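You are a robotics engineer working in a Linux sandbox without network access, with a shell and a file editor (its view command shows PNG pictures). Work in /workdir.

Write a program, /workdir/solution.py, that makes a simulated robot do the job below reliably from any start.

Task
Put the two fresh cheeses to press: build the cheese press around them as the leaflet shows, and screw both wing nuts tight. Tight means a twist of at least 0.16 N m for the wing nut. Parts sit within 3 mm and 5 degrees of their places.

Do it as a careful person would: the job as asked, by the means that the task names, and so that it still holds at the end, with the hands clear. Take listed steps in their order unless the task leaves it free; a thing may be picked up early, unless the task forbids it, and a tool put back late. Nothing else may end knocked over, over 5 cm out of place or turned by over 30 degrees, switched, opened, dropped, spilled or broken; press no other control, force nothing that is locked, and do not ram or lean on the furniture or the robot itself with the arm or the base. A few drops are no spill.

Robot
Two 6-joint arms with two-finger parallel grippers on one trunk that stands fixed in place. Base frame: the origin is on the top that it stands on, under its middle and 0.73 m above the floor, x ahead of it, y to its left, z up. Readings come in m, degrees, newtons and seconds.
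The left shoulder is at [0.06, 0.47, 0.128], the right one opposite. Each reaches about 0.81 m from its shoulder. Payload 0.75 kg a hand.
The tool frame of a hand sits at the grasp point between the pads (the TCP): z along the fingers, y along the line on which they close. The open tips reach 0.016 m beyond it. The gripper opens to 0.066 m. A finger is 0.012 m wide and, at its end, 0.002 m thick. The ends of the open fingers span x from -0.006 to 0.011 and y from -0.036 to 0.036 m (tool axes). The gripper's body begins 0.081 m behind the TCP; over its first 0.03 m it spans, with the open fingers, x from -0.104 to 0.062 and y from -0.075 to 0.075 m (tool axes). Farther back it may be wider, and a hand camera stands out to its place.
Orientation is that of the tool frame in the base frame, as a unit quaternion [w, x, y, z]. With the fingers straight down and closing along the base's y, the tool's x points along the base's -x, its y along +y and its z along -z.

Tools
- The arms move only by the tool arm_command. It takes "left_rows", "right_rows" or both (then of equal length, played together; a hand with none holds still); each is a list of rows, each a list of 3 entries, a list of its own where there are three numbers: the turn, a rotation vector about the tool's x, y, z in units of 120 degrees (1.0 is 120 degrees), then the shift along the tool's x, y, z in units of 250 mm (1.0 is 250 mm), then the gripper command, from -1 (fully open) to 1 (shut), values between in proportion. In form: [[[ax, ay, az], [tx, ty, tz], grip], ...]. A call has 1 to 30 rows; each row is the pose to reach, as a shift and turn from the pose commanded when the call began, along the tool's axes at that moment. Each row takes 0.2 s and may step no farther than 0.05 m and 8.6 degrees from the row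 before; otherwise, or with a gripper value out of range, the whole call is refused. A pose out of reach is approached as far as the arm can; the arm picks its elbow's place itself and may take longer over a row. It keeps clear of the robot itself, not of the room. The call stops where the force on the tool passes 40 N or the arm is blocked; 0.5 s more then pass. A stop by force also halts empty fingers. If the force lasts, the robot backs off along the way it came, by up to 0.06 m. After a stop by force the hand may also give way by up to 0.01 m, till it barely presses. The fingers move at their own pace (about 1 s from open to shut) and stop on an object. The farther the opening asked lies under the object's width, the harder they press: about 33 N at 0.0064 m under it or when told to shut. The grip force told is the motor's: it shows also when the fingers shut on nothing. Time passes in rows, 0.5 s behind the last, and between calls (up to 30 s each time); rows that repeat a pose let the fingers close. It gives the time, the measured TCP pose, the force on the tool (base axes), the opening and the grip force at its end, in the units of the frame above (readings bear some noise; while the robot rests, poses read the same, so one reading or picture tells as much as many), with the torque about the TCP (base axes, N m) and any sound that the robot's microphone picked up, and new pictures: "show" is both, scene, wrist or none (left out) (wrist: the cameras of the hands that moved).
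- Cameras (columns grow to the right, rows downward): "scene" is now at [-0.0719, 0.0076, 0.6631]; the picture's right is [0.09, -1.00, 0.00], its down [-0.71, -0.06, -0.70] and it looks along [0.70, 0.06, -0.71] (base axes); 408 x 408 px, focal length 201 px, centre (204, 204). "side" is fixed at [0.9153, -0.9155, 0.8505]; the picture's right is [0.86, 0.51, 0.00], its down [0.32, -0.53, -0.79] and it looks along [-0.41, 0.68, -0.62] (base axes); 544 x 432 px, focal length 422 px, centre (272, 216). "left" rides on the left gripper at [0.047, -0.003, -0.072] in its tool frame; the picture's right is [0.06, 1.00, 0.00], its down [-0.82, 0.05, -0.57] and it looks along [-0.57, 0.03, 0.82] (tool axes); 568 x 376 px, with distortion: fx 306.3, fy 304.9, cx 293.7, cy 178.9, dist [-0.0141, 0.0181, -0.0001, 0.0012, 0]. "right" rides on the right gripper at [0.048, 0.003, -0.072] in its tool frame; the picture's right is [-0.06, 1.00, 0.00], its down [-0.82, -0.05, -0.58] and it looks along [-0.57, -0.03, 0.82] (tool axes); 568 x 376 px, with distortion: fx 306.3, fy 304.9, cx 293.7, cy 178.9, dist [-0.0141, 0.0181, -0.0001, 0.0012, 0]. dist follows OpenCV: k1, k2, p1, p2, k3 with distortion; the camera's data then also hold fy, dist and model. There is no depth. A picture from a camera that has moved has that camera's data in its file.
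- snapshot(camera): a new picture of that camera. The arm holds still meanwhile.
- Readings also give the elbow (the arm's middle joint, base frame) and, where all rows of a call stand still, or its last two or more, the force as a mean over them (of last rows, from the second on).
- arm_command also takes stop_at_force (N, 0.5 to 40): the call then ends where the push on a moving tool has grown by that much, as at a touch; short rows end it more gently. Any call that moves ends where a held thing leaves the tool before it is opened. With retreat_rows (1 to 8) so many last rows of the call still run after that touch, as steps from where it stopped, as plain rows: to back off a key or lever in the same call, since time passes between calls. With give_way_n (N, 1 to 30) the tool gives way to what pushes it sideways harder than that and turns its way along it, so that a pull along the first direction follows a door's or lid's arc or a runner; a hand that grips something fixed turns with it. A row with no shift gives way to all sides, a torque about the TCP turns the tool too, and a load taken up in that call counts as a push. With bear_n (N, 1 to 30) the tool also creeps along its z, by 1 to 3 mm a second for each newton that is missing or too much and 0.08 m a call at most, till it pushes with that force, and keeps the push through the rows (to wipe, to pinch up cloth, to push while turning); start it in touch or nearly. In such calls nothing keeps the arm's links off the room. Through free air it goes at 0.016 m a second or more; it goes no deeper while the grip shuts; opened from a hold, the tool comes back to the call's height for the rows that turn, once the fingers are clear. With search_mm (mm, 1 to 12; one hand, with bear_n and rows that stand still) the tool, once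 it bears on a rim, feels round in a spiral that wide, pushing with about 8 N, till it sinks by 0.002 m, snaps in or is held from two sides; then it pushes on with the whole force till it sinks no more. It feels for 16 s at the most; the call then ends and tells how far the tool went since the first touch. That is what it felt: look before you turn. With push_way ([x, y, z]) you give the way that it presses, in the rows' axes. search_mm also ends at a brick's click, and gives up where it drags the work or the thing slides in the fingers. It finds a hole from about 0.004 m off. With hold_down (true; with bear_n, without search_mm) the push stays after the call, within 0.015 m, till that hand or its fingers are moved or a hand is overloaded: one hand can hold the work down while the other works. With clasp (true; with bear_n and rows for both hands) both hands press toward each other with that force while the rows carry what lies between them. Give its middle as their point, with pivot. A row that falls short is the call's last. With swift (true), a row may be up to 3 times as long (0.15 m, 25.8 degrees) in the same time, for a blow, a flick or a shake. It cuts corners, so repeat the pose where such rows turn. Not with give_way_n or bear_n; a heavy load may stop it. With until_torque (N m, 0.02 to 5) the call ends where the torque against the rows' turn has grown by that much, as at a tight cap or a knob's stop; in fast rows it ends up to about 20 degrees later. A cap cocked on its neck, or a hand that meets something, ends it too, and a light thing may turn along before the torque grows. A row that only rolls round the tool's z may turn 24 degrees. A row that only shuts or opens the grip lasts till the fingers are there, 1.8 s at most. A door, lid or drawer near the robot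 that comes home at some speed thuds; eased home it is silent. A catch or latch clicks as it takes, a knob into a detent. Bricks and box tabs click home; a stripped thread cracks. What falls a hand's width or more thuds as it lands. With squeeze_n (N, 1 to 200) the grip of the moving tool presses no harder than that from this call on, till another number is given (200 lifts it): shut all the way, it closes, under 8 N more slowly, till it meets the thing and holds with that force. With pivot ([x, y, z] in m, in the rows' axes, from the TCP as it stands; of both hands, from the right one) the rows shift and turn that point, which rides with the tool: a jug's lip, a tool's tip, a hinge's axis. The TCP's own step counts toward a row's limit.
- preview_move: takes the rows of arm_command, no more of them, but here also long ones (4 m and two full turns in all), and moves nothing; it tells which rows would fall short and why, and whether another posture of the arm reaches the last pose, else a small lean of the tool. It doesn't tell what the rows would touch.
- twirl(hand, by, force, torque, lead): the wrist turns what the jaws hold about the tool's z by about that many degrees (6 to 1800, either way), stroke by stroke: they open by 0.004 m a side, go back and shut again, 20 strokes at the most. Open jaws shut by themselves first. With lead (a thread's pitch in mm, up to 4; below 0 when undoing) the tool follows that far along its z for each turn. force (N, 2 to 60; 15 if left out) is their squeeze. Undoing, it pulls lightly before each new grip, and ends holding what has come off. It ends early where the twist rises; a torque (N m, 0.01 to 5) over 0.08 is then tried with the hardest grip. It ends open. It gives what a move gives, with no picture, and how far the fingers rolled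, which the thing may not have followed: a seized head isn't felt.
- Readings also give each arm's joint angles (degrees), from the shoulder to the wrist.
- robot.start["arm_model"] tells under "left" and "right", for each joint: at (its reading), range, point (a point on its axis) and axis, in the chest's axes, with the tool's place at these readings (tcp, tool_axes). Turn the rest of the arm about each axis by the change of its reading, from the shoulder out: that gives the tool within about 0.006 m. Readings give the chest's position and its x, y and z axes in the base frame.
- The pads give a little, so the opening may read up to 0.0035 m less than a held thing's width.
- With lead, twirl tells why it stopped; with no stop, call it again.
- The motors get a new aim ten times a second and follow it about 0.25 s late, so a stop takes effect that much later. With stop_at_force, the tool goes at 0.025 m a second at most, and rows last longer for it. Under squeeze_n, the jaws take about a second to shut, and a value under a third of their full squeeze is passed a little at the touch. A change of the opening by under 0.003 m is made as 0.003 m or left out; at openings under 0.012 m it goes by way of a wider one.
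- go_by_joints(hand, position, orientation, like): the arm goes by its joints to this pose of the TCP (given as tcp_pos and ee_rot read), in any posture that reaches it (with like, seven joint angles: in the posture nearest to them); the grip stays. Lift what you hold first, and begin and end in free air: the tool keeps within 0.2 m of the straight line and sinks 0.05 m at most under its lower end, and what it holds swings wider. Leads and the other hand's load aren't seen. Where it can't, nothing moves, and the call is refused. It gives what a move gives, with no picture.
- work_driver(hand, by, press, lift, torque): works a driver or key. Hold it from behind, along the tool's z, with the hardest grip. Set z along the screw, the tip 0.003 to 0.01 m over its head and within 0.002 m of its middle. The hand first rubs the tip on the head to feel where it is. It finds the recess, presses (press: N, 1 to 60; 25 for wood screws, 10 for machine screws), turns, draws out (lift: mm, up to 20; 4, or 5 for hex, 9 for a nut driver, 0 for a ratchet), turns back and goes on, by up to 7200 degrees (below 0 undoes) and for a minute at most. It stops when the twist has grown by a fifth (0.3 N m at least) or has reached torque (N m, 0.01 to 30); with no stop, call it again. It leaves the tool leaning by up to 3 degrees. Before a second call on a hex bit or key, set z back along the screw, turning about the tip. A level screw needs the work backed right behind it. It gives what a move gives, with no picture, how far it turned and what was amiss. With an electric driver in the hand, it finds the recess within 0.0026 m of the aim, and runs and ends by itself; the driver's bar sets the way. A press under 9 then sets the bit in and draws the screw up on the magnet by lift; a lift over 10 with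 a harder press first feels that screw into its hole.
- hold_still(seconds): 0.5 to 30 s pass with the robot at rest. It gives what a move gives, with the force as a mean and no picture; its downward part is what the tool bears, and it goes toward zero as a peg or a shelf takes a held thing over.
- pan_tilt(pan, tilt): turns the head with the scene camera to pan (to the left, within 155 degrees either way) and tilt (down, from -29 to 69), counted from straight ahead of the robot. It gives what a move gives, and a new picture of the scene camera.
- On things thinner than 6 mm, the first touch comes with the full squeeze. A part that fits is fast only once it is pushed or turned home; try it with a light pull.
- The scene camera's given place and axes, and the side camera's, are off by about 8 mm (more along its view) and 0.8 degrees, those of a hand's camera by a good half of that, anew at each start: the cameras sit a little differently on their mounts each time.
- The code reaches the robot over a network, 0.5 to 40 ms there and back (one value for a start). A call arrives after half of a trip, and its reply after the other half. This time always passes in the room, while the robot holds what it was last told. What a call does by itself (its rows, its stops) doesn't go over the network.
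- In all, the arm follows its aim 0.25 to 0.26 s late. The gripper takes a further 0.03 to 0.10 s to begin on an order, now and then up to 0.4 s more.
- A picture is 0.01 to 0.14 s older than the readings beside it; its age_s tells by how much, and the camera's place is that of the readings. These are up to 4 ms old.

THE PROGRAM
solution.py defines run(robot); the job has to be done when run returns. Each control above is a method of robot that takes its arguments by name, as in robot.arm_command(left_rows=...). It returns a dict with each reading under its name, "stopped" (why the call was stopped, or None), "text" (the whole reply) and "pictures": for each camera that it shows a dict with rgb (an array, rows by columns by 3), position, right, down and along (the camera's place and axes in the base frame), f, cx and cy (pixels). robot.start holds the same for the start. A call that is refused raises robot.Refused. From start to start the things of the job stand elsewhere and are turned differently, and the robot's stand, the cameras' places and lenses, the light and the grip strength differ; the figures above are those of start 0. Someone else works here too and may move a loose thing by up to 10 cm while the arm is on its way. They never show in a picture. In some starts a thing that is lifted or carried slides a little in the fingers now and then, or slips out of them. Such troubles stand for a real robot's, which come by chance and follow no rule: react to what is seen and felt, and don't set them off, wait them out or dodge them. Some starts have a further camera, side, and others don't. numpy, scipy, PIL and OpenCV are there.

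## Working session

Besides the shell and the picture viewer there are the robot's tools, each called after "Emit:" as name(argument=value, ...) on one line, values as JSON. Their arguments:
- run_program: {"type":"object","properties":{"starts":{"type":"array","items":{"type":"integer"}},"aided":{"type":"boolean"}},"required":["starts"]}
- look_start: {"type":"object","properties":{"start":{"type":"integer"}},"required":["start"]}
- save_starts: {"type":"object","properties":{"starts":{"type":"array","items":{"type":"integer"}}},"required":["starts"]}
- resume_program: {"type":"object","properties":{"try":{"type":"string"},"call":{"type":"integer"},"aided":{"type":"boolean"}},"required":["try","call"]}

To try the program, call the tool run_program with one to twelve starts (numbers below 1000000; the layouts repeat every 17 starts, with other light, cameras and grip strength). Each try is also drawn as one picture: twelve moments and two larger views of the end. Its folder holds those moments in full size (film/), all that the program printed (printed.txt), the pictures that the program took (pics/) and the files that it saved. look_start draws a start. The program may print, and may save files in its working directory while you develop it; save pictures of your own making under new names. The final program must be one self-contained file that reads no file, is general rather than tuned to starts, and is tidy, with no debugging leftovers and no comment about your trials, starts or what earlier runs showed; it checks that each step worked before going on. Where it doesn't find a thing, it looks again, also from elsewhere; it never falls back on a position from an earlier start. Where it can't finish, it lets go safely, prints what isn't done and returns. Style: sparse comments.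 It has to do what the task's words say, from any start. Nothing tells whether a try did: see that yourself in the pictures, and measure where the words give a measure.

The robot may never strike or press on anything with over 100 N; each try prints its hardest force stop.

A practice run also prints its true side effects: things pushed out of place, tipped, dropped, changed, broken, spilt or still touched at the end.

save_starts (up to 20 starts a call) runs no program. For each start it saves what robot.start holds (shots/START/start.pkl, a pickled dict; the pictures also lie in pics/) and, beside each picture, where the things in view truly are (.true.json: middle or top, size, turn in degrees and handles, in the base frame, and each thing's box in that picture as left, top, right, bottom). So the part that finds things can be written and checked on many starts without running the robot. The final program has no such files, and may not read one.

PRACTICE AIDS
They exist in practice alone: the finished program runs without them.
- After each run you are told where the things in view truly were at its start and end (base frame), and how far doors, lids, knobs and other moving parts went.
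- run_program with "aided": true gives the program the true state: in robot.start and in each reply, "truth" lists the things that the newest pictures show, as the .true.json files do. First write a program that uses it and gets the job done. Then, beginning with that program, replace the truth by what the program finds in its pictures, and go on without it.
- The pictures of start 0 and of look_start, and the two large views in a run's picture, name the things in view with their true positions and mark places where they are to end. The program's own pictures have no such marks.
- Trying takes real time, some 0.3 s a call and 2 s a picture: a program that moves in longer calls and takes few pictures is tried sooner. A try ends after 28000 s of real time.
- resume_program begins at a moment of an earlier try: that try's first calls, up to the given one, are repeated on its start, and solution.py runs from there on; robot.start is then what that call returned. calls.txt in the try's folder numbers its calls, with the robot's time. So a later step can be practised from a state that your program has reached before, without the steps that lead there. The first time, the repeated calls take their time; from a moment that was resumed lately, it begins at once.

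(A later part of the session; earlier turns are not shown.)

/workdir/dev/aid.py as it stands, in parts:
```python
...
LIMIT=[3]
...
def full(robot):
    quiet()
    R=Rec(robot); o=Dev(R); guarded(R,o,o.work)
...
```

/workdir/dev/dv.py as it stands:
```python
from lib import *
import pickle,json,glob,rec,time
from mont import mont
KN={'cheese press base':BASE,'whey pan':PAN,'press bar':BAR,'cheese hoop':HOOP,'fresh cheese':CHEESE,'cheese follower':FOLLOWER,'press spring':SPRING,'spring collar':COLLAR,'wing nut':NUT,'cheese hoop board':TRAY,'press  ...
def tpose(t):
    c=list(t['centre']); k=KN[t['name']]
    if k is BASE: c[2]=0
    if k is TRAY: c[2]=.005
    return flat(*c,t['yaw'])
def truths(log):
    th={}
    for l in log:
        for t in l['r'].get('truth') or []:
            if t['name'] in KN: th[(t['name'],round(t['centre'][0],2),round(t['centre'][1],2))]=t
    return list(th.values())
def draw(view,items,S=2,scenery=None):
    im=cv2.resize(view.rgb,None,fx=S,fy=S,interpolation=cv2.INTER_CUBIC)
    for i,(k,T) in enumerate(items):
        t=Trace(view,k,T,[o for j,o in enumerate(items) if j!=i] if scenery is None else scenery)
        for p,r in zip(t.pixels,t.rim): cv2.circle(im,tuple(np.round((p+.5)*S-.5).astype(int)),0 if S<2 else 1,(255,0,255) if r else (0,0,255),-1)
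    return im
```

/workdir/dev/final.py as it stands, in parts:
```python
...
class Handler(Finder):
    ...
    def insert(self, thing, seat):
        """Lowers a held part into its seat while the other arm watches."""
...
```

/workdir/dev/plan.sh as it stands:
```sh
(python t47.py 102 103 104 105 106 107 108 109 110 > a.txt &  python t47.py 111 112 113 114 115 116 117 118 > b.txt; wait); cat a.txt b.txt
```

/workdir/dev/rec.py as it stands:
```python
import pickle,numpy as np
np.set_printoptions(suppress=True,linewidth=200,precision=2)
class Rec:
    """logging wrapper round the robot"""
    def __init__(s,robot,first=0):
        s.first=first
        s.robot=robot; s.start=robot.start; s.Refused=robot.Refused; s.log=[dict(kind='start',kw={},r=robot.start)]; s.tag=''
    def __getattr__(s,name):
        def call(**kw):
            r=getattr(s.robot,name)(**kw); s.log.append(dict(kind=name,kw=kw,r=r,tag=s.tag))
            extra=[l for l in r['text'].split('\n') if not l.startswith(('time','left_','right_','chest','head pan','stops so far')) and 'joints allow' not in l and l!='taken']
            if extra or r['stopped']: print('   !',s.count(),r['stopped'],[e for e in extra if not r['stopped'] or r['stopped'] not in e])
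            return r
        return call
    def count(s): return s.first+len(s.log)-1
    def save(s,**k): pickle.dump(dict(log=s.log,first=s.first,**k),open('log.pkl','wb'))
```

```bash
cd /workdir/dev; cat src/j_*.py src/k_*.py src/l_*.py; cat aid.py
```

```text
# ---------------------------------------------------------------- the press

class Seat:
    """Where a part belongs in the part of its parent seat (x to the left, z up), the heights above that
    of the ledges on which it may catch, how high above it is let go, and its play (all mm)."""

    def __init__(self, kind, parent=None, x=0, z=0, ledges=(0,), drop=0, play=0):
        self.kind, self.parent, self.local = kind, parent, flat(x * MM, 0, z * MM)
        self.thing, self.loose = None, kind is NUT
        self.ledges, self.drop, self.play = np.array(ledges) * MM, drop * MM, play
        self.entry, self.rise = self.ledges[0], self.ledges[0] - self.drop + 5 * MM
        self.sure = (5.5 if kind is SPRING else 3) * MM  # how far past a ledge it has to be seen
        self.stance, self.offset = np.eye(3), np.zeros(3)

    def frame(self):
        T = self.thing.pose()
        return flat(*T[:3, 3], 90 + wrap(heading(T[:3, 0]) - 90, 180) * bool(self.kind.spin))

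    def pose(self):
        return self.parent.frame() @ self.local

    def target(self, height):
        return self.pose() @ pose(Z * height, self.stance)

    def tool(self, thing, height):
        """The tool pose that holds a part at a height above this seat."""
        return shifted(self.target(height), self.offset) @ inv(thing.local)

    def misfit(self, T):
        """How far a part at T is beside this seat, and how far the highest bit of its foot is above it."""
        goal = self.pose()
        aside = norm((T - goal)[:2, 3])
        if self.kind.radius > 0.05:
            aside += abs(np.radians(wrap(heading(T[:3, 0]) - heading(goal[:3, 0]), 180))) * self.kind.half[0] / 2
        foot = self.kind.half[:2] if self.kind is not NUT else np.full(2, 4 * MM)
        return aside, (T - goal)[2, 3] + norm(T[2, :2] * foot)

    def goals(self):
        T = shifted(self.pose(), Z * self.drop)
        return spun(T, 15) if self.kind is NUT else likenesses(self.kind, T)


def leaflet():
    """The seats in the order in which they are to be filled."""
    base = Seat(BASE)
    pan = Seat(PAN, base, 0, 27, [4], 0, 1)
    hoops = [Seat(HOOP, pan, x, 19, [4], 0, 1.6) for x in (-DISC_X, DISC_X)]
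    return [base, pan, *hoops,
            *[Seat(CHEESE, hoop, 0, -5, [44], 31, 1.4) for hoop in hoops],
            *[Seat(FOLLOWER, hoop, 0, 28, [14], 0, 1.2) for hoop in hoops],
            Seat(BAR, base, 0, 101, [68.5, 33.5], 0, 0.7),
            *[Seat(kind, base, x, z, [entry], 0, play) for kind, z, entry, play in (
                (SPRING, 125, 50.5, 1.6), (COLLAR, 145, 20.5, 0.8), (NUT, 169, 2.5, 0.8)) for x in (ROD_X, -ROD_X)]]


ROD_GRIPS = [Grip((x, 0, 132), 7.8, 14, 32, 25) for x in (-ROD_X, ROD_X)]


def stretch(T):
    """How far the arms must reach for the rods of a base at T."""
    rods = apply(T, np.outer([-ROD_X, ROD_X], X) * MM)
    return max(min(norm((rod - shoulder)[:2]) for rod in rods) for shoulder in SHOULDERS.values())


class Builder(Handler):
    def __init__(self, controls):
        super().__init__(controls)
        self.seats = leaflet()

    def base_places(self, base):
        """Places for the base from which each arm can work on one rod from above, the best first."""
        around = np.vstack([t.points() for t in self.placed() if base not in t.chain()])
        around, options = around[around[:, 2] < 0.04], []
        for x, y, yaw in product(np.arange(0.33, 0.48, 0.01), np.arange(-0.1, 0.11, 0.01), range(60, 121, 5)):
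            T = flat(x, y, 0, yaw)
            far = stretch(T)
            gap = (np.abs(apply(inv(T), around)[:, :2]) - BASE.half[:2]).max(1).min()
            if far < 0.546 and gap > 0.008:
                cost = (0.02 / gap) ** 2 + (y / 0.06) ** 2 + ((yaw - 90) / 25) ** 2 + 0.02 / (0.555 - far)
                options.append((cost, min(likenesses(BASE, T), key=lambda S: angle(S[:3, 0], base.pose()[:3, 0]))))
        options = [(cost + self.hindrance(base, T) / 4, T) for cost, T in sorted(options, key=first)[:16]]
        return [T for _, T in sorted(options, key=first)]

    def hindrance(self, base, T):
        """What it would cost to get at the rods, and to put the pan and the bar in, with the base at T."""
        lies, base.local, cost = base.local, T, 0
        for top in apply(T, MM * np.array([(x, 0, ROD_TOP) for x in (-ROD_X, ROD_X)])):
            arm = self.nearest_arm(top)
            q = arm.reach(pointing(top, heading(top - arm.shoulder), 0))
            cost += max(0.015 - self.gaps(arm.limb(q)).min(), 0) / MM
        for seat, thing in product(self.seats, self.all_of(PAN) + self.all_of(BAR)):
            if seat.kind is thing.kind:
                there = Choices(self, thing, [self.nearest_arm(thing.pose()[:3, 3])], holds_on(thing.kind),
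                                [likenesses(thing.kind, T @ seat.local)], seat.rise, True)
                cost += min(cheapest([there], limit=10)[0], 10)
        base.local = lies
        return cost

    def carriage(self, base, goal):
        """Poses that take the base up and over to a place, clear of all else."""
        T, load = base.pose(), [t for t in self.things if base in t.chain()]
        for lift, aside in product((0.035, 0.05, 0.075), (None, 0, 0.03)):
            stops = [T] + ([] if aside is None else [pose(T[:3, 3] + X * aside, goal[:3, :3])]) + [goal]
            stops = [shifted(S, Z * lift) for S in stops]
            way = [S for A, B in zip(stops, stops[1:]) for S in between(A, B)]
            if self.gaps(np.array([moved_balls(S, BASE.balls) for S in way]), load).min() > 0.008:
                return between(T, stops[0]) + way
        raise Trouble("the base cannot be carried to its place")

    def rod_hold(self, arm, base, way, coming=()):
        """The cost, grip and tool pose for the rod that ends nearer to this arm. It turns between the pads."""
        grip = min(ROD_GRIPS, key=lambda g: norm(apply(way[-1], g.point) - arm.shoulder))
        tools = np.array([[pointing(apply(T, grip.point), azimuth, lean) @ pose(-grip.contact)
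                           for azimuth, lean in product(range(0, 360, 15), range(0, 80, 10))] for T in way])
        costs = awkwardness(arm, tools, 0, False).max(0)
        for i in np.flatnonzero(np.isfinite(costs)):
            room = self.elbow_room(arm, [arm.reach(backed(tools[0, i], back)) for back in (0, 0.07)], coming).min()
            costs[i] += (max(0.02 - room, 0) / 0.01) ** 2 if room > -0.01 else np.inf
        ends = [Choices(self, base, [arm], [(grip, inv(way[i]) @ tool, cost) for tool, cost in zip(tools[i], costs)],
                        [[way[i]]], 0, leeway=5 * MM) for i in (0, -1)]
        cost, _, key = cheapest(ends)
        if key is None:
            raise Trouble("a rod of the base is out of reach")
        note("   rod", arm.side, cost)
        return cost, *ends[0].keys[key][1:]

    def rod_holds(self, base, way):
        """The best pair of holds; either arm may have the first choice."""
        pairs = []
        for arm in self.arms:
            with suppress(Trouble):
                cost, grip, G = self.rod_hold(arm, base, way)
                coming = [arm.reach(backed(base.pose() @ G, back)) for back in (0, 0.07)]
                second = self.rod_hold(self.other(arm), base, way, coming)
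                pairs.append((cost + second[0], {arm: (grip, G), self.other(arm): second[1:]}))
        return [holds for _, holds in sorted(pairs, key=first)]

    def plan_carry(self, base):
        for goal in self.base_places(base):
            with suppress(Trouble):
                way = [base.pose()] + self.carriage(base, goal) + [goal]
                for holds in self.rod_holds(base, way):
                    return goal, way, holds
        raise Trouble("there is no place for the base within reach")

    def carry(self, base, goal, way, holds):
        """Lifts the base by its rods, with both hands, and puts it down at its goal."""
        def move(poses, pace):
            self.follow({arm: [arm.reach(pose(apply(T, grip.point), turns[arm]) @ pose(-grip.contact)) for T in poses]
                         for arm, (grip, _) in holds.items()}, pace, free=False)

        for arm, (grip, G) in holds.items():
            self.approach(arm, base, grip, G)
        turns = {arm: (base.pose() @ G)[:3, :3] for arm, (_, G) in holds.items()}
        self.set_jaws(self.arms, 0, ROD_GRIPS[0].squeeze)
        note("   widths", [arm.width for arm in self.arms])
        if not all(arm.grip.fits(arm.width) for arm in self.arms):
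            raise Lost(base)
        try:
            move(way[1:-1], SLOW)
            aim, slipped = self.lead(base, goal), False
            move([shifted(aim, Z * 0.025)], CREEP)
        except Trouble:
            aim, slipped = self.hanging() @ pose(-Z * self.hanging()[2, 3]), True
        move([shifted(aim, Z * 0.01), shifted(aim, -Z * 0.002)], CREEP)
        self.put(base, None, aim if slipped else goal, doubt(4, 0.2, 0.1, 2))
        self.set_jaws(self.arms, ROD_GRIPS[0].opening)
        if slipped:
            raise Lost(base)
        self.check_base([self.view(arm, self.slide(arm, backed(arm.pose(), 0.07), show="wrist")) for arm in self.arms])
        note("   base", step_to(goal, base.pose()))

    def hanging(self):
        """The pose of the base as told by the hands that hold its rods."""
        a, b = [apply(arm.pose(), arm.grip.contact) for arm in sorted(self.arms, key=lambda a: a.grip.point[0])]
        return flat(*(a + b) / 2 - Z * ROD_GRIPS[0].point[2], heading(b - a))

    def lead(self, base, goal):
        """Where to aim the hanging base so that it comes down at its goal."""
        self.put(base, None, self.hanging(), doubt(4, 4, 3, 3))
        merit = self.track(self.views(), base, doubt(4, 4, 3, 3))
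        note("   hanging", merit, step_to(goal, self.hanging()), step_to(goal, base.pose()))
        if merit < LEAST:
            return goal
        return nudged(goal, (step_to(base.pose(), goal) * [1, 1, 0, 0, 0, 1]).clip(-8, 8) * 0.8)

    def place_base(self, base, seat):
        """Brings the base to where both hands can work on it, after the small parts that lie too near there."""
        self.inspect(base)
        for arm in self.arms:
            self.park(arm)
        goal, way, holds = self.plan_carry(base)
        note("   goal", goal[:3, 3] / MM, heading(goal[:3, 0]))
        for thing in self.placed():
            if thing.kind in (SPRING, COLLAR, NUT) and BASE.distance(apply(inv(goal), thing.points())).min() < 0.03:
                return self.install(thing, seat)
        self.carry(base, goal, way, holds)
        if stretch(base.pose()) > 0.551 or norm((base.pose() - goal)[:3, 3]) > 0.012:
            raise Trouble("the base has not reached its place")
        seat.thing = base
# ---------------------------------------------------------------- the wing nuts

PITCH = 1.25 * MM
NEAR_COLLAR = 0.1633  # the height of a nut that may seat within the next half turn
TWIST, FIRM, RISE = 0.25, 0.18, 0.0105  # N m: aimed at, surely tight, and gained per degree once seated
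STROKE_END = 90
WRENCH = Grip((0, 0, 4), 40, 8, 14, 200, Z * 90)
# The wrist rolls about the tool's z, so that is set near the nut's axis instead of the pads' middle.
WRENCH_TOOL = WRENCH.tool(0, 0) @ pose(X * 2 * MM)


class Screwer(Builder):
    """Turns the nuts by their wing tips, half a turn at a time."""

    def roll(self, arm, by, show="none"):
        count = int(abs(by) / 23) + 1
        shares = np.minimum(np.arange(1, count + 3) / count, 1)
        return self.send({arm: [arm.aim + np.eye(6)[5] * by * share for share in shares]}, show)

    def twist(self, arm, by):
        """Rolls the wrist on; gives the torque that it then bears."""
        return self.roll(arm, by)[arm.side + "_moment"][2]

    def square_up(self, arm, nut):
        """Takes the nut's half turn that leaves the wrist room for a stroke; gives the posture for it."""
        ways = []
        for T in spun(flat(*nut.pose()[:3, 3], heading(nut.pose()[:3, 0])), 180):
            with suppress(Trouble):
                q = arm.reach(T @ WRENCH_TOOL)
                if angle(arm.pose(q)[:3, 2], -Z) < 7:
                    ways.append((abs(q[5] + 60), T, q))
        if not ways:
            raise Trouble("a wing nut is out of reach")
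        _, T, q = min(ways, key=first)
        nut.local = inv(nut.parent.pose()) @ T
        return q

    def stroke(self, arm, seat, friction):
        """Turns a nut on, fast while it runs free and else in measured steps; gives its twist."""
        nut = seat.thing
        self.set_jaws([arm], 0)
        if abs(arm.width - WRENCH.width) > 2.5 * MM:
            raise Lost(nut)
        start, twists, step = arm.q[5], [0], 180 if nut.pose()[2, 3] > NEAR_COLLAR else 3
        while twists[-1] < TWIST and sum(t > FIRM for t in twists) < 4:
            left = STROKE_END + 30 * (twists[-1] > 0.08) - arm.aim[5]
            if left < 1:
                break
            twist = self.twist(arm, min(step, left)) - friction
            if twist > 0.13:
                twist = np.mean([twist] + [self.twist(arm, 0.2) - friction for _ in range(3)])
            twists.append(twist)
            step = np.clip(0.6 * (TWIST - twist) / RISE, 3, 13)
        by = arm.q[5] - start
        note("   stroke %.0f" % by, (np.array(twists[1:]) * 100).round()[-7:])
        nut.local = shifted(nut.local @ flat(0, 0, yaw=-by), -Z * PITCH * by / 360)
        seat.local[2, 3] = nut.local[2, 3]
        self.belief.loosen(nut, doubt(0.3, 0.4, 0.3, 3))
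        self.belief.loosen(self.base, BUMPED)
        self.set_jaws([arm], WRENCH.opening)
        return twists[-1]

    def tighten(self, seat):
        nut = seat.thing
        arm = self.nearest_arm(nut.pose()[:3, 3])
        self.park(self.other(arm))
        tool = arm.pose(self.square_up(arm, nut))
        self.approach(arm, nut, WRENCH, inv(nut.pose()) @ tool)
        self.roll(arm, -9)
        friction = np.mean([self.twist(arm, 1.5) for _ in range(6)])
        for _ in range(18):
            twist = self.stroke(arm, seat, friction)
            back = 0 if twist > FIRM else self.square_up(arm, nut)[5] - arm.aim[5]
            view = self.view(arm, self.roll(arm, back, "wrist"))
            merit = self.track([view], nut, doubt(0.5, 1, 0.5, 8))
            note("   z %.1f merit %.2f" % (nut.pose()[2, 3] / MM, merit), friction, step_to(arm.pose(), nut.pose() @ WRENCH_TOOL))
            if merit < LEAST:
                raise Lost(nut)
            if twist > FIRM:
                break
            self.settle(arm, arm.pose(self.square_up(arm, nut)), 1.4, 2)
        self.slide(arm, backed(arm.pose(), 0.07))
        if twist <= FIRM or nut.pose()[2, 3] > NEAR_COLLAR:
            raise Trouble("a wing nut does not run down its rod")
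        seat.loose = False


# ---------------------------------------------------------------- the job

class Job(Screwer):
    """Works through the leaflet, and clears up after each step that fails."""

    def pending(self):
        return [seat for seat in self.seats if seat.thing is None or seat.loose]

    def advance(self, seat):
        if not self.all_of(PEGS):
            return self.explore()
        if seat.thing:
            return self.tighten(seat)
        thing = min([t for t in self.all_of(seat.kind) if t.parent is None],
                    key=lambda t: (t.lost, seat.parent and norm((t.pose() - seat.pose())[:3, 3])))
        if thing.lost:
            self.search(thing)
        if thing.lost:
            raise Stuck(f"a {thing.kind.name} is nowhere to be seen")
        if thing is self.base:
            self.place_base(thing, seat)
        else:
            self.install(thing, seat)

    def free_hands(self):
        for arm in self.arms:
            for thing in self.held(arm):
                self.set_jaws([arm], 0, arm.grip.squeeze)
                thing.lost = not arm.grip.fits(arm.width)
                if thing.lost:
                    self.put(thing, None, thing.pose(), doubt(9, 9, 9, 9))
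        for arm in sorted(self.arms, key=self.engaged):
            with suppress(Trouble):
                if self.engaged(arm):
                    self.withdraw(arm)
            self.jump(arm, np.maximum(arm.q - [0, 2, 0, 0, 0, 0], JOINT_LOW))
            with suppress(NoWay):
                if not self.held(arm):
                    self.travel(arm, PARKED)
        for arm in self.arms:
            for thing in self.held(arm):
                self.park(self.other(arm))
                self.set_down(arm, thing, self.pending()[0])

    def in_seat(self, thing, seat):
        """Looks whether a part that was lost sight of sits in its seat after all."""
        if thing.kind is not seat.kind or thing is self.base or norm((thing.pose() - seat.pose())[:2, 3]) > 0.03:
            return False
        views = self.look_into(thing, seat)
        self.check_base(views)
        fit = max([Fit(views, thing.kind, T, doubt(1.5, 1.5, 1, 8 if seat.loose else 1), self.scenery(thing))
                   for T in spun(seat.pose(), 15)[:12 if seat.loose else 1]], key=lambda fit: fit.merit)
        note("   in seat?", fit.merit, fit.contrast)
        seat.thing = None
        if fit.merit < 0.5 or fit.contrast < 0.2:
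            return False
        thing.lost = False
        seat.stance = turn(Z * heading((inv(seat.pose()) @ fit.pose)[:3, 0]) * seat.loose)
        self.confirm(thing, seat, views, True)
        return True

    def recover(self, trouble):
        """Frees both hands, and finds again what was lost."""
        note("   RECOVER", trouble)
        if isinstance(trouble, Lost):
            trouble.thing.lost = True
        self.free_hands()
        for thing in self.things:
            if thing.lost and not self.in_seat(thing, self.pending()[0]):
                self.search(thing)
                if thing is self.base and not any(seat.thing for seat in self.seats if seat.kind is BAR):
                    self.seats[0].thing = None

    def build(self):
        trouble, tries, draws = None, dict.fromkeys(self.seats, 0), np.random.default_rng(0)
        while self.pending():
            seat = self.pending()[0]
            tries[seat] += 2 if trouble else 1
            if tries[seat] > 24:
                raise Stuck(trouble or f"a {seat.kind.name} cannot be brought to its seat")
            self.whim = draws.normal(size=(3, 3)) * 0.3 * np.clip(tries[seat] - 3, 0, 5)
            try:
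                if trouble:
                    self.recover(trouble)
                self.advance(self.pending()[0])
                trouble = None
            except (Trouble, np.linalg.LinAlgError) as mishap:
                trouble = mishap

    def clear_away(self):
        with suppress(Trouble, Stuck):
            self.free_hands()
        for arm in self.arms:
            with suppress(Trouble):
                self.park(arm)

    def work(self):
        for arm in self.arms:
            self.jump(arm, arm.q - [0, 8, 0, 0, 0, 0])
        try:
            self.build()
        except Exception as reason:
            print(f"Stopped: {reason}. Not done:", ", ".join(
                f"{'tighten' if seat.thing else 'place'} a {seat.kind.name}" for seat in self.pending()))
        self.clear_away()
        if not self.pending():
            print("The press is built and both wing nuts are tight.")


def run(robot):
    Job(robot).work()
from dv import *
from rec import Rec
import os,lib,io,traceback
KK={k.name:k for k in KN.values()}
SHARED={'K'+k.name:k for k in vars(lib).values() if isinstance(k,Kind) and k is not lib.SQUEEZED_CHEESE}
LIMIT=[3]
class Pk(pickle.Pickler):
    def persistent_id(s,x):
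        if isinstance(x,Kind): return 'K'+x.name
        if isinstance(x,Rec): return 'rec'
def dump(o,name):
    with open(name,'wb') as f: Pk(f).dump(o)
def undump(name,R=None):
    class U(pickle.Unpickler):
        def find_class(s,m,n): return Trouble if n=='Lost' else super().find_class(m,n)
        def persistent_load(s,k): return R if k=='rec' else SHARED[k]
    return U(open(name,'rb')).load()
class Dev(Job):
    troubles=0
    def recover(s,t):
        s.troubles+=1
        if s.troubles>LIMIT[0]: raise Stuck(f'dev limit: {t}')
        print(traceback.format_exception(t)[-2].strip().split('\n')[0][-30:],'call',s.controls.count())
        dump((s,t),f'trouble_{s.controls.count()}.pkl')
        try: super().recover(t)
        except (Trouble,Stuck): raise
        except Exception: print('CRASH',traceback.format_exc()); raise
    def advance(s,seat):
        n=s.controls.count(); i=s.seats.index(seat); dump(s,f'state_{i}_{n}.pkl'); t=time.time(); c=time.process_time()
        print(f'== {i} {seat.kind.name} call {n}',flush=True)
        if i>=UNTIL[0]: raise Stuck('dev stop')
        try: super().advance(seat)
        except (Trouble,Stuck): raise
        except Exception: print('CRASH',traceback.format_exc()); raise
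        print(f'   took {time.time()-t:.0f}s cpu {time.process_time()-c:.0f}s')
UNTIL=[99]
def quiet():
    import sys
    sys.stdout=open('notes.txt','w',buffering=1)
def full(robot):
    quiet()
    R=Rec(robot); o=Dev(R); guarded(R,o,o.work)
def begin(robot,cls=Dev):
    """start from the cached calibration of this start (102..118)"""
    n=int(os.getcwd().split('start')[-1]); R=Rec(robot); o=cls(R)
    D=pickle.load(open(f'/workdir/dev/cal/{n}.pkl','rb'))
    for a,e in zip(o.arms,D['errors']): a.errors=e; o.belief.reset(a,np.diag((ARM_DOUBT/8)**2))
    for k,T in D['things']:
        t=o.add(KK[k],T,doubt(.7,.3,.1,.3))
        if KK[k] not in (TRAY,BASE): o.lay(t,T)
    tr=min(of(o,TRAY),key=lambda t:t.pose()[1,3]); o.add(PEGS,tr.pose(),doubt(1,.1,.1,.5))
    o.add(LEAFLET,pose(*D['leaflet']),doubt(2,.1,.1,1))
    for a in o.arms: o.jump(a,a.q-[0,8,0,0,0,0])
    for a in o.arms: o.park(a)
    return R,o
def resume(robot,pattern):
    quiet()
    f=sorted(glob.glob('/workdir/runs/'+pattern))[0]; R=Rec(robot,int(f[:-4].split('_')[-1])); o=undump(f,R)
    for a,b in zip(o.seats,leaflet()): a.__dict__.update({k:v for k,v in b.__dict__.items() if k not in('parent','thing') and not (k in('loose','local') and hasattr(a,'loose'))})
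    return R,o
def of(o,k): return [t for t in o.things if t.kind is k]
def guarded(R,o,job):
    try: job()
    except Exception as t: print('TROUBLE',t); print(traceback.format_exc()[-700:])
    finally: dump(o,f'state_end_{R.count()}.pkl'); R.save()
```

```bash
cd /workdir/dev; export OMP_NUM_THREADS=1 OPENBLAS_NUM_THREADS=1; cat t47.py; time timeout 570 bash plan.sh
```

```text
from aid import *
from off import loadcal
import sys,lib
def setup(n):
    o,views,TT=loadcal(n,Job); D=pickle.load(open(f'cal/{n}.pkl','rb'))
    for t in o.things:
        if t.kind not in (TRAY,BASE): o.lay(t,t.pose())
    tr=min(of(o,TRAY),key=lambda t:t.pose()[1,3]); o.add(PEGS,tr.pose(),doubt(1,.1,.1,.5)); o.add(LEAFLET,pose(*D['leaflet']),doubt(2,.1,.1,1))
    for a in o.arms: a.q=PARKED.astype(float); a.width=.066
    return o
if __name__=='__main__':
  lib.note=lambda *a:None
  for n in map(int,sys.argv[1:]):
    o=setup(n); b=of(o,BASE)[0]; P=o.base_places(b); t0=time.time(); out=[f'{n} {(P[0][:2,3]*1000).round()} {heading(P[0][:3,0]):.0f}']
    try:
        way=[b.pose()]+o.carriage(b,P[0])+[P[0]]; out[0]+=' lift %.0f/%d'%(way[-2][2,3]/MM,len(way))
        for a in o.arms: o.rod_hold(a,b,way)
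    except Trouble as t: out.append(str(t))
    b.local=P[0]; o.seats[0].thing=b
    for s in o.seats[1:]:
        t=min([t for t in of(o,s.kind) if t.parent is None],key=lambda t:norm(t.pose()[:3,3]-s.pose()[:3,3])); txt=s.kind.name[-3:]; T0=t.pose(); T00=T0
        for k in range(4):
            log=[]; lib.note=lambda *a:log.append(a)
            try:
                arm,grip,G,straight=o.plan(t,s); gi=GRIPS[t.kind].index(grip)
                txt+=f' {log[-1][1]:.1f}{arm.side[0]}{gi or ""}'
                T0=t.pose()
                if straight: break
                t.parent=arm; t.local=inv(G); arm.grip=grip; q=arm.q; arm.q=arm.solve(T0@G); T1=o.staging(t,s); arm.q=q; t.parent=None; t.local=T1
            except Trouble as e: txt+=f' FAIL{(T0[:3,3]*1000).round()}t{angle(T0[:3,2],Z):.0f} {e}'; break
        o.put(t,s.parent.thing,s.pose(),doubt(1,1,1,1)); s.thing=t; out.append(txt)
    print('|'.join(out),'%.0fs'%(time.time()-t0),flush=True)
102 [380.  80.] 80 lift 35/16|pan 2.3r|oop 3.0l|oop 3.0l|ese 0.6l|ese 0.3l|wer 0.4l|wer 0.1l|bar 4.3r 3.1r|ing 1.9r 0.5l|ing 1.3r|lar 3.3r 0.8l|lar 1.1r|nut 3.1r|nut 2.8r 18s
103 [370.  50.] 90 lift 35/15|pan 1.5r|oop 1.7l|oop 1.5l|ese 3.1l|ese 0.4l|wer 1.2l|wer 0.3l|bar 5.4r 2.2r|ing 3.9r|ing 0.6r|lar 4.5r|lar 0.8r|nut 2.7r|nut 3.0r 7s
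104 [360. -20.] 90 lift 35/15|pan 0.8r|oop 4.3l|oop 1.6l|ese 1.2l|ese 0.6l|wer 0.9l|wer 0.4l|bar 0.8r|ing 1.7r|ing 2.6r|lar 2.3r|lar 0.7r|nut 2.3r|nut 0.2r 2s
105 [390.  20.] 90 lift 50/17|pan 1.3r|oop 0.8l|oop 0.8l|ese 1.7l|ese 1.0l|wer 0.8l|wer 0.3l|bar 2.1r|ing 2.8r|ing 0.7r|lar 3.2r|lar 1.1r|nut 2.6r|nut 1.1r 2s
106 [390. -20.] 90 lift 35/11|pan 0.9r|oop 2.8l|oop 4.1l|ese 1.4l|ese 1.4l|wer 1.1l|wer 1.2l|bar 1.0r|ing 1.9r|ing 2.4r|lar 2.4r|lar 0.9r|nut 3.4r|nut 8.2r5 5.2r3 9s
107 [380. -30.] 85 lift 35/16|pan 0.9r|oop 1.6l|oop 2.0l|ese 1.5l|ese 1.6l|wer 1.2l|wer 1.2l|bar 0.8r|ing 1.8r|ing 0.9r|lar 2.3r|lar 0.6r|nut 3.2r|nut 4.6r 2.4r 11s
108 [390.  40.] 90 lift 35/13|pan 1.4r|oop 1.7l|oop 0.7l|ese 0.8l|ese 0.5l|wer 0.6l|wer 0.3l|bar 2.3r|ing 5.3r1|ing 1.0r|lar 2.9r 1.1l|lar 1.6r|nut 6.7r1 2.8r|nut 1.0r 16s
109 [400.  20.] 90 lift 35/10|pan 1.3r|oop 1.5l|oop 3.9l|ese 1.9l|ese 0.5l|wer 1.8l|wer 0.4l|bar 2.2r|ing 2.8r|ing 1.0r|lar 3.5r|lar 1.3r|nut 3.1r|nut 10.0r5 7.0r3 20s
110 [400.  20.] 90 lift 35/12|pan 1.4r|oop 1.8l|oop 4.4l|ese 1.1l|ese 0.5l|wer 0.9l|wer 0.4l|bar 6.7r4|ing 5.3r1|ing 1.0r|lar 3.2r 1.0l|lar 0.8r|nut 2.7r|nut 9.4r3 0.4r 17s
111 [410.  30.] 95 lift 35/12|pan 1.7r|oop 1.3l|oop 0.8l|ese 1.0l|ese 1.9l|wer 0.8l|wer 0.3l|bar 2.9r|ing 5.5r1|ing 1.0r|lar 3.5r 1.0l|lar 0.8r|nut 11.3r4 5.3r3|nut 6.7r 13s
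112 [370. -70.] 95 lift 35/19|pan 0.9r|oop 3.5l|oop 1.7l|ese 2.5l|ese 2.0l|wer 2.6l|wer 1.5l|bar 0.8r|ing 2.0r|ing 0.8r|lar 2.3r|lar 1.0r|nut 1.8r|nut 1.1r 2s
113 [370. -40.] 90 lift 35/19|pan 0.7r|oop 1.6l|oop 1.8l|ese 1.6l|ese 1.6l|wer 1.3l|wer 1.0l|bar 0.8r|ing 1.7r|ing 2.2r|lar 2.1r|lar 1.6r|nut 1.6r|nut 4.3r 2.4r 11s
114 [350.  -0.] 85 lift 35/15|pan 0.7r1|oop 0.5l|oop 1.2l|ese 1.0l|ese 0.4l|wer 0.7l|wer 0.3l|bar 0.8r|ing 1.9r|ing 0.4r|lar 2.5r|lar 0.6r|nut 4.1r 2.6r|nut 4.4r 11s
115 [400. -30.] 95 lift 35/13|pan 0.9r|oop 2.0l|oop 2.3l|ese 2.2l|ese 1.1l|wer 1.7l|wer 1.2l|bar 1.1r|ing 1.9r|ing 0.4r|lar 2.5r|lar 1.1r|nut 13.1r5 9.9r3|nut 2.4r 17s
116 [380.  60.] 85 lift 35/17|pan 1.5r|oop 0.6l|oop 1.7l|ese 0.7l|ese 0.4l|wer 0.7l|wer 0.2l|bar 3.5r|ing 1.8r 0.6l|ing 0.8r|lar 2.8r|lar 0.8r|nut 6.9r3|nut 11.0r4 7.7r3 26s
117 [380. -40.] 90 lift 35/14|pan 0.7r|oop 5.2l 2.3l|oop 2.2l 0.9l|ese 2.0l|ese 1.0l|wer 1.7l|wer 1.2l|bar 0.8r|ing 1.6r|ing 0.6r|lar 2.2r|lar 1.0r|nut 2.3r|nut 3.1r 14s
118 [420.  20.] 90 lift 35/15|pan 1.3r|oop 0.9l|oop 1.5l|ese 1.5l|ese 1.2l|wer 1.1l|wer 0.7l|bar 3.2r|ing 3.3r|ing 2.5r|lar 4.6r|lar 1.4r|nut 7.8r4 5.3r3|nut 15.6r3 5.0r3 14s
real	2m7.273s
user	4m0.962s
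sys	0m1.566s
```

Emit:
run_program(starts=[153,154])

```text
start 153: the program ran to its end; ended at 1925 s after 817 calls; force stops 0; side effects: none; picture: runs/058_start153/film.png
truly, at the start (base frame, m): cheese press base middle [0.473, 0.076, 0.08], turned 9.0 degrees; whey pan middle [0.465, -0.286, 0.019], turned 179.0 degrees; press bar middle [0.438, -0.101, 0.016], turned 163.0 degrees; cheese hoop middle [0.674, 0.23, 0.03], turned 153.0 degrees; fresh cheese middle [0.555, 0.247, 0.025], turned -55.0 degrees; cheese follower middle [0.453, 0.292, 0.028], turned 30.0 degrees; press spring middle [0.599, -0.348, 0.025], turned -118.0 degrees; spring collar middle [0.506, -0.368, 0.012], turned 7.0 degrees; cheese hoop middle [0.69, 0.403, 0.03], turned 1.0 degrees; fresh cheese middle [0.495, 0.443, 0.025], turned -135.0 degrees; cheese follower middle [0.385, 0.393, 0.028], turned -63.0 degrees; press spring middle [0.646, -0.379, 0.015], turned -113.0 degrees; spring collar middle [0.588, -0.284, 0.015], turned 89.0 degrees; wing nut middle [0.634, -0.264, 0.018], turned -90.0 degrees; wing nut middle [0.506, -0.205, 0.018], turned -13.0 degrees; leaflet middle [0.18, 0.088, 0.133], turned 91.0 degrees
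truly, at the end (base frame, m): cheese press base middle [0.381, 0.08, 0.08], turned 75.0 degrees; whey pan middle [0.381, 0.079, 0.027], turned -105.0 degrees; press bar middle [0.381, 0.079, 0.101], turned 76.0 degrees; cheese hoop middle [0.372, 0.04, 0.046], turned 118.0 degrees; fresh cheese middle [0.371, 0.041, 0.041], turned -94.0 degrees; cheese follower middle [0.373, 0.04, 0.074], turned -16.0 degrees; press spring middle [0.407, 0.177, 0.125], turned -134.0 degrees; spring collar middle [0.356, -0.019, 0.145], turned 133.0 degrees; cheese hoop middle [0.391, 0.117, 0.046], turned 19.0 degrees; fresh cheese middle [0.391, 0.116, 0.041], turned 41.0 degrees; cheese follower middle [0.391, 0.117, 0.074], turned 52.0 degrees; press spring middle [0.356, -0.02, 0.125], turned -91.0 degrees; spring collar middle [0.407, 0.178, 0.145], turned 120.0 degrees; wing nut middle [0.355, -0.019, 0.162], turned -145.0 degrees; wing nut middle [0.407, 0.178, 0.162], turned -171.0 degrees; cheese hoop board middle [0.516, 0.342, 0.005], turned 88.0 degrees
The press is built and both wing nuts are tight.

start 154: the program ran to its end; ended at 2513 s after 1009 calls; force stops 0; side effects: none; picture: runs/058_start154/film.png
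truly, at the start (base frame, m): cheese press base middle [0.459, 0.063, 0.08], turned -169.0 degrees; whey pan middle [0.399, -0.274, 0.019], turned -89.0 degrees; press bar middle [0.47, -0.118, 0.015], turned -1.0 degrees; cheese hoop middle [0.619, 0.286, 0.034], turned 82.0 degrees; fresh cheese middle [0.524, 0.218, 0.022], turned -153.0 degrees; cheese follower middle [0.41, 0.353, 0.028], turned -148.0 degrees; press spring middle [0.487, -0.272, 0.025], turned -177.0 degrees; spring collar middle [0.629, -0.183, 0.015], turned -177.0 degrees; cheese hoop middle [0.633, 0.385, 0.034], turned 82.0 degrees; fresh cheese middle [0.536, 0.399, 0.025], turned 82.0 degrees; cheese follower middle [0.441, 0.444, 0.028], turned -56.0 degrees; press spring middle [0.612, -0.329, 0.025], turned -91.0 degrees; spring collar middle [0.537, -0.379, 0.011], turned 122.0 degrees; wing nut middle [0.541, -0.279, 0.018], turned -178.0 degrees; wing nut middle [0.529, -0.212, 0.018], turned -129.0 degrees; leaflet middle [0.189, 0.146, 0.133], turned 85.0 degrees
truly, at the end (base frame, m): cheese press base middle [0.363, 0.046, 0.08], turned -95.0 degrees; whey pan middle [0.364, 0.045, 0.027], turned -96.0 degrees; press bar middle [0.364, 0.046, 0.101], turned -95.0 degrees; cheese hoop middle [0.359, 0.006, 0.046], turned 65.0 degrees; fresh cheese middle [0.358, 0.005, 0.041], turned 177.0 degrees; cheese follower middle [0.36, 0.007, 0.074], turned -76.0 degrees; press spring middle [0.374, 0.146, 0.125], turned -63.0 degrees; spring collar middle [0.373, 0.147, 0.145], turned 166.0 degrees; cheese hoop middle [0.368, 0.085, 0.046], turned 22.0 degrees; fresh cheese middle [0.368, 0.084, 0.041], turned -71.0 degrees; cheese follower middle [0.367, 0.084, 0.074],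 turned 22.0 degrees; press spring middle [0.355, -0.055, 0.125], turned -55.0 degrees; spring collar middle [0.354, -0.055, 0.145], turned -18.0 degrees; wing nut middle [0.354, -0.056, 0.162], turned -45.0 degrees; wing nut middle [0.373, 0.148, 0.162], turned -87.0 degrees; cheese hoop board middle [0.529, 0.35, 0.005], turned 82.0 degrees
The press is built and both wing nuts are tight.
```

View /workdir/runs/058_start154/film.png

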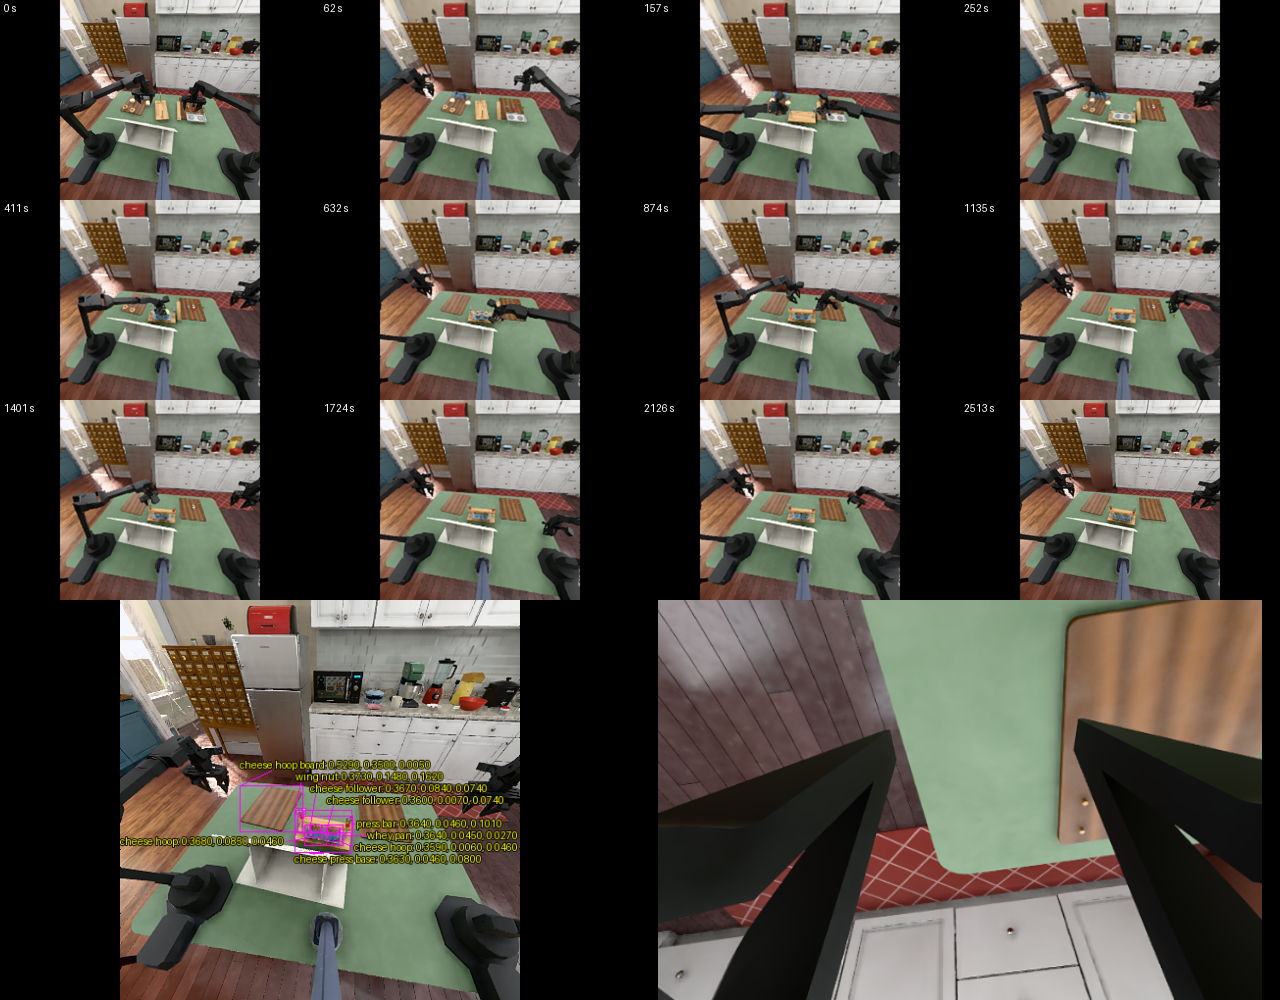

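```bash
cd /workdir; ls runs/058_start154 | head; cat > solution.py <<'F'
import sys; sys.path.insert(0,'/workdir/dev')
from aid import *
def run(robot):
    LIMIT[0]=14
    full(robot)
F
cp dev/final.py dev/final_058.py; df -h /workdir | tail -1
```

```text
calls.txt
film
film.png
pics
printed.txt
solution.py
/dev/vda        252G   12G   70G  14% /
```

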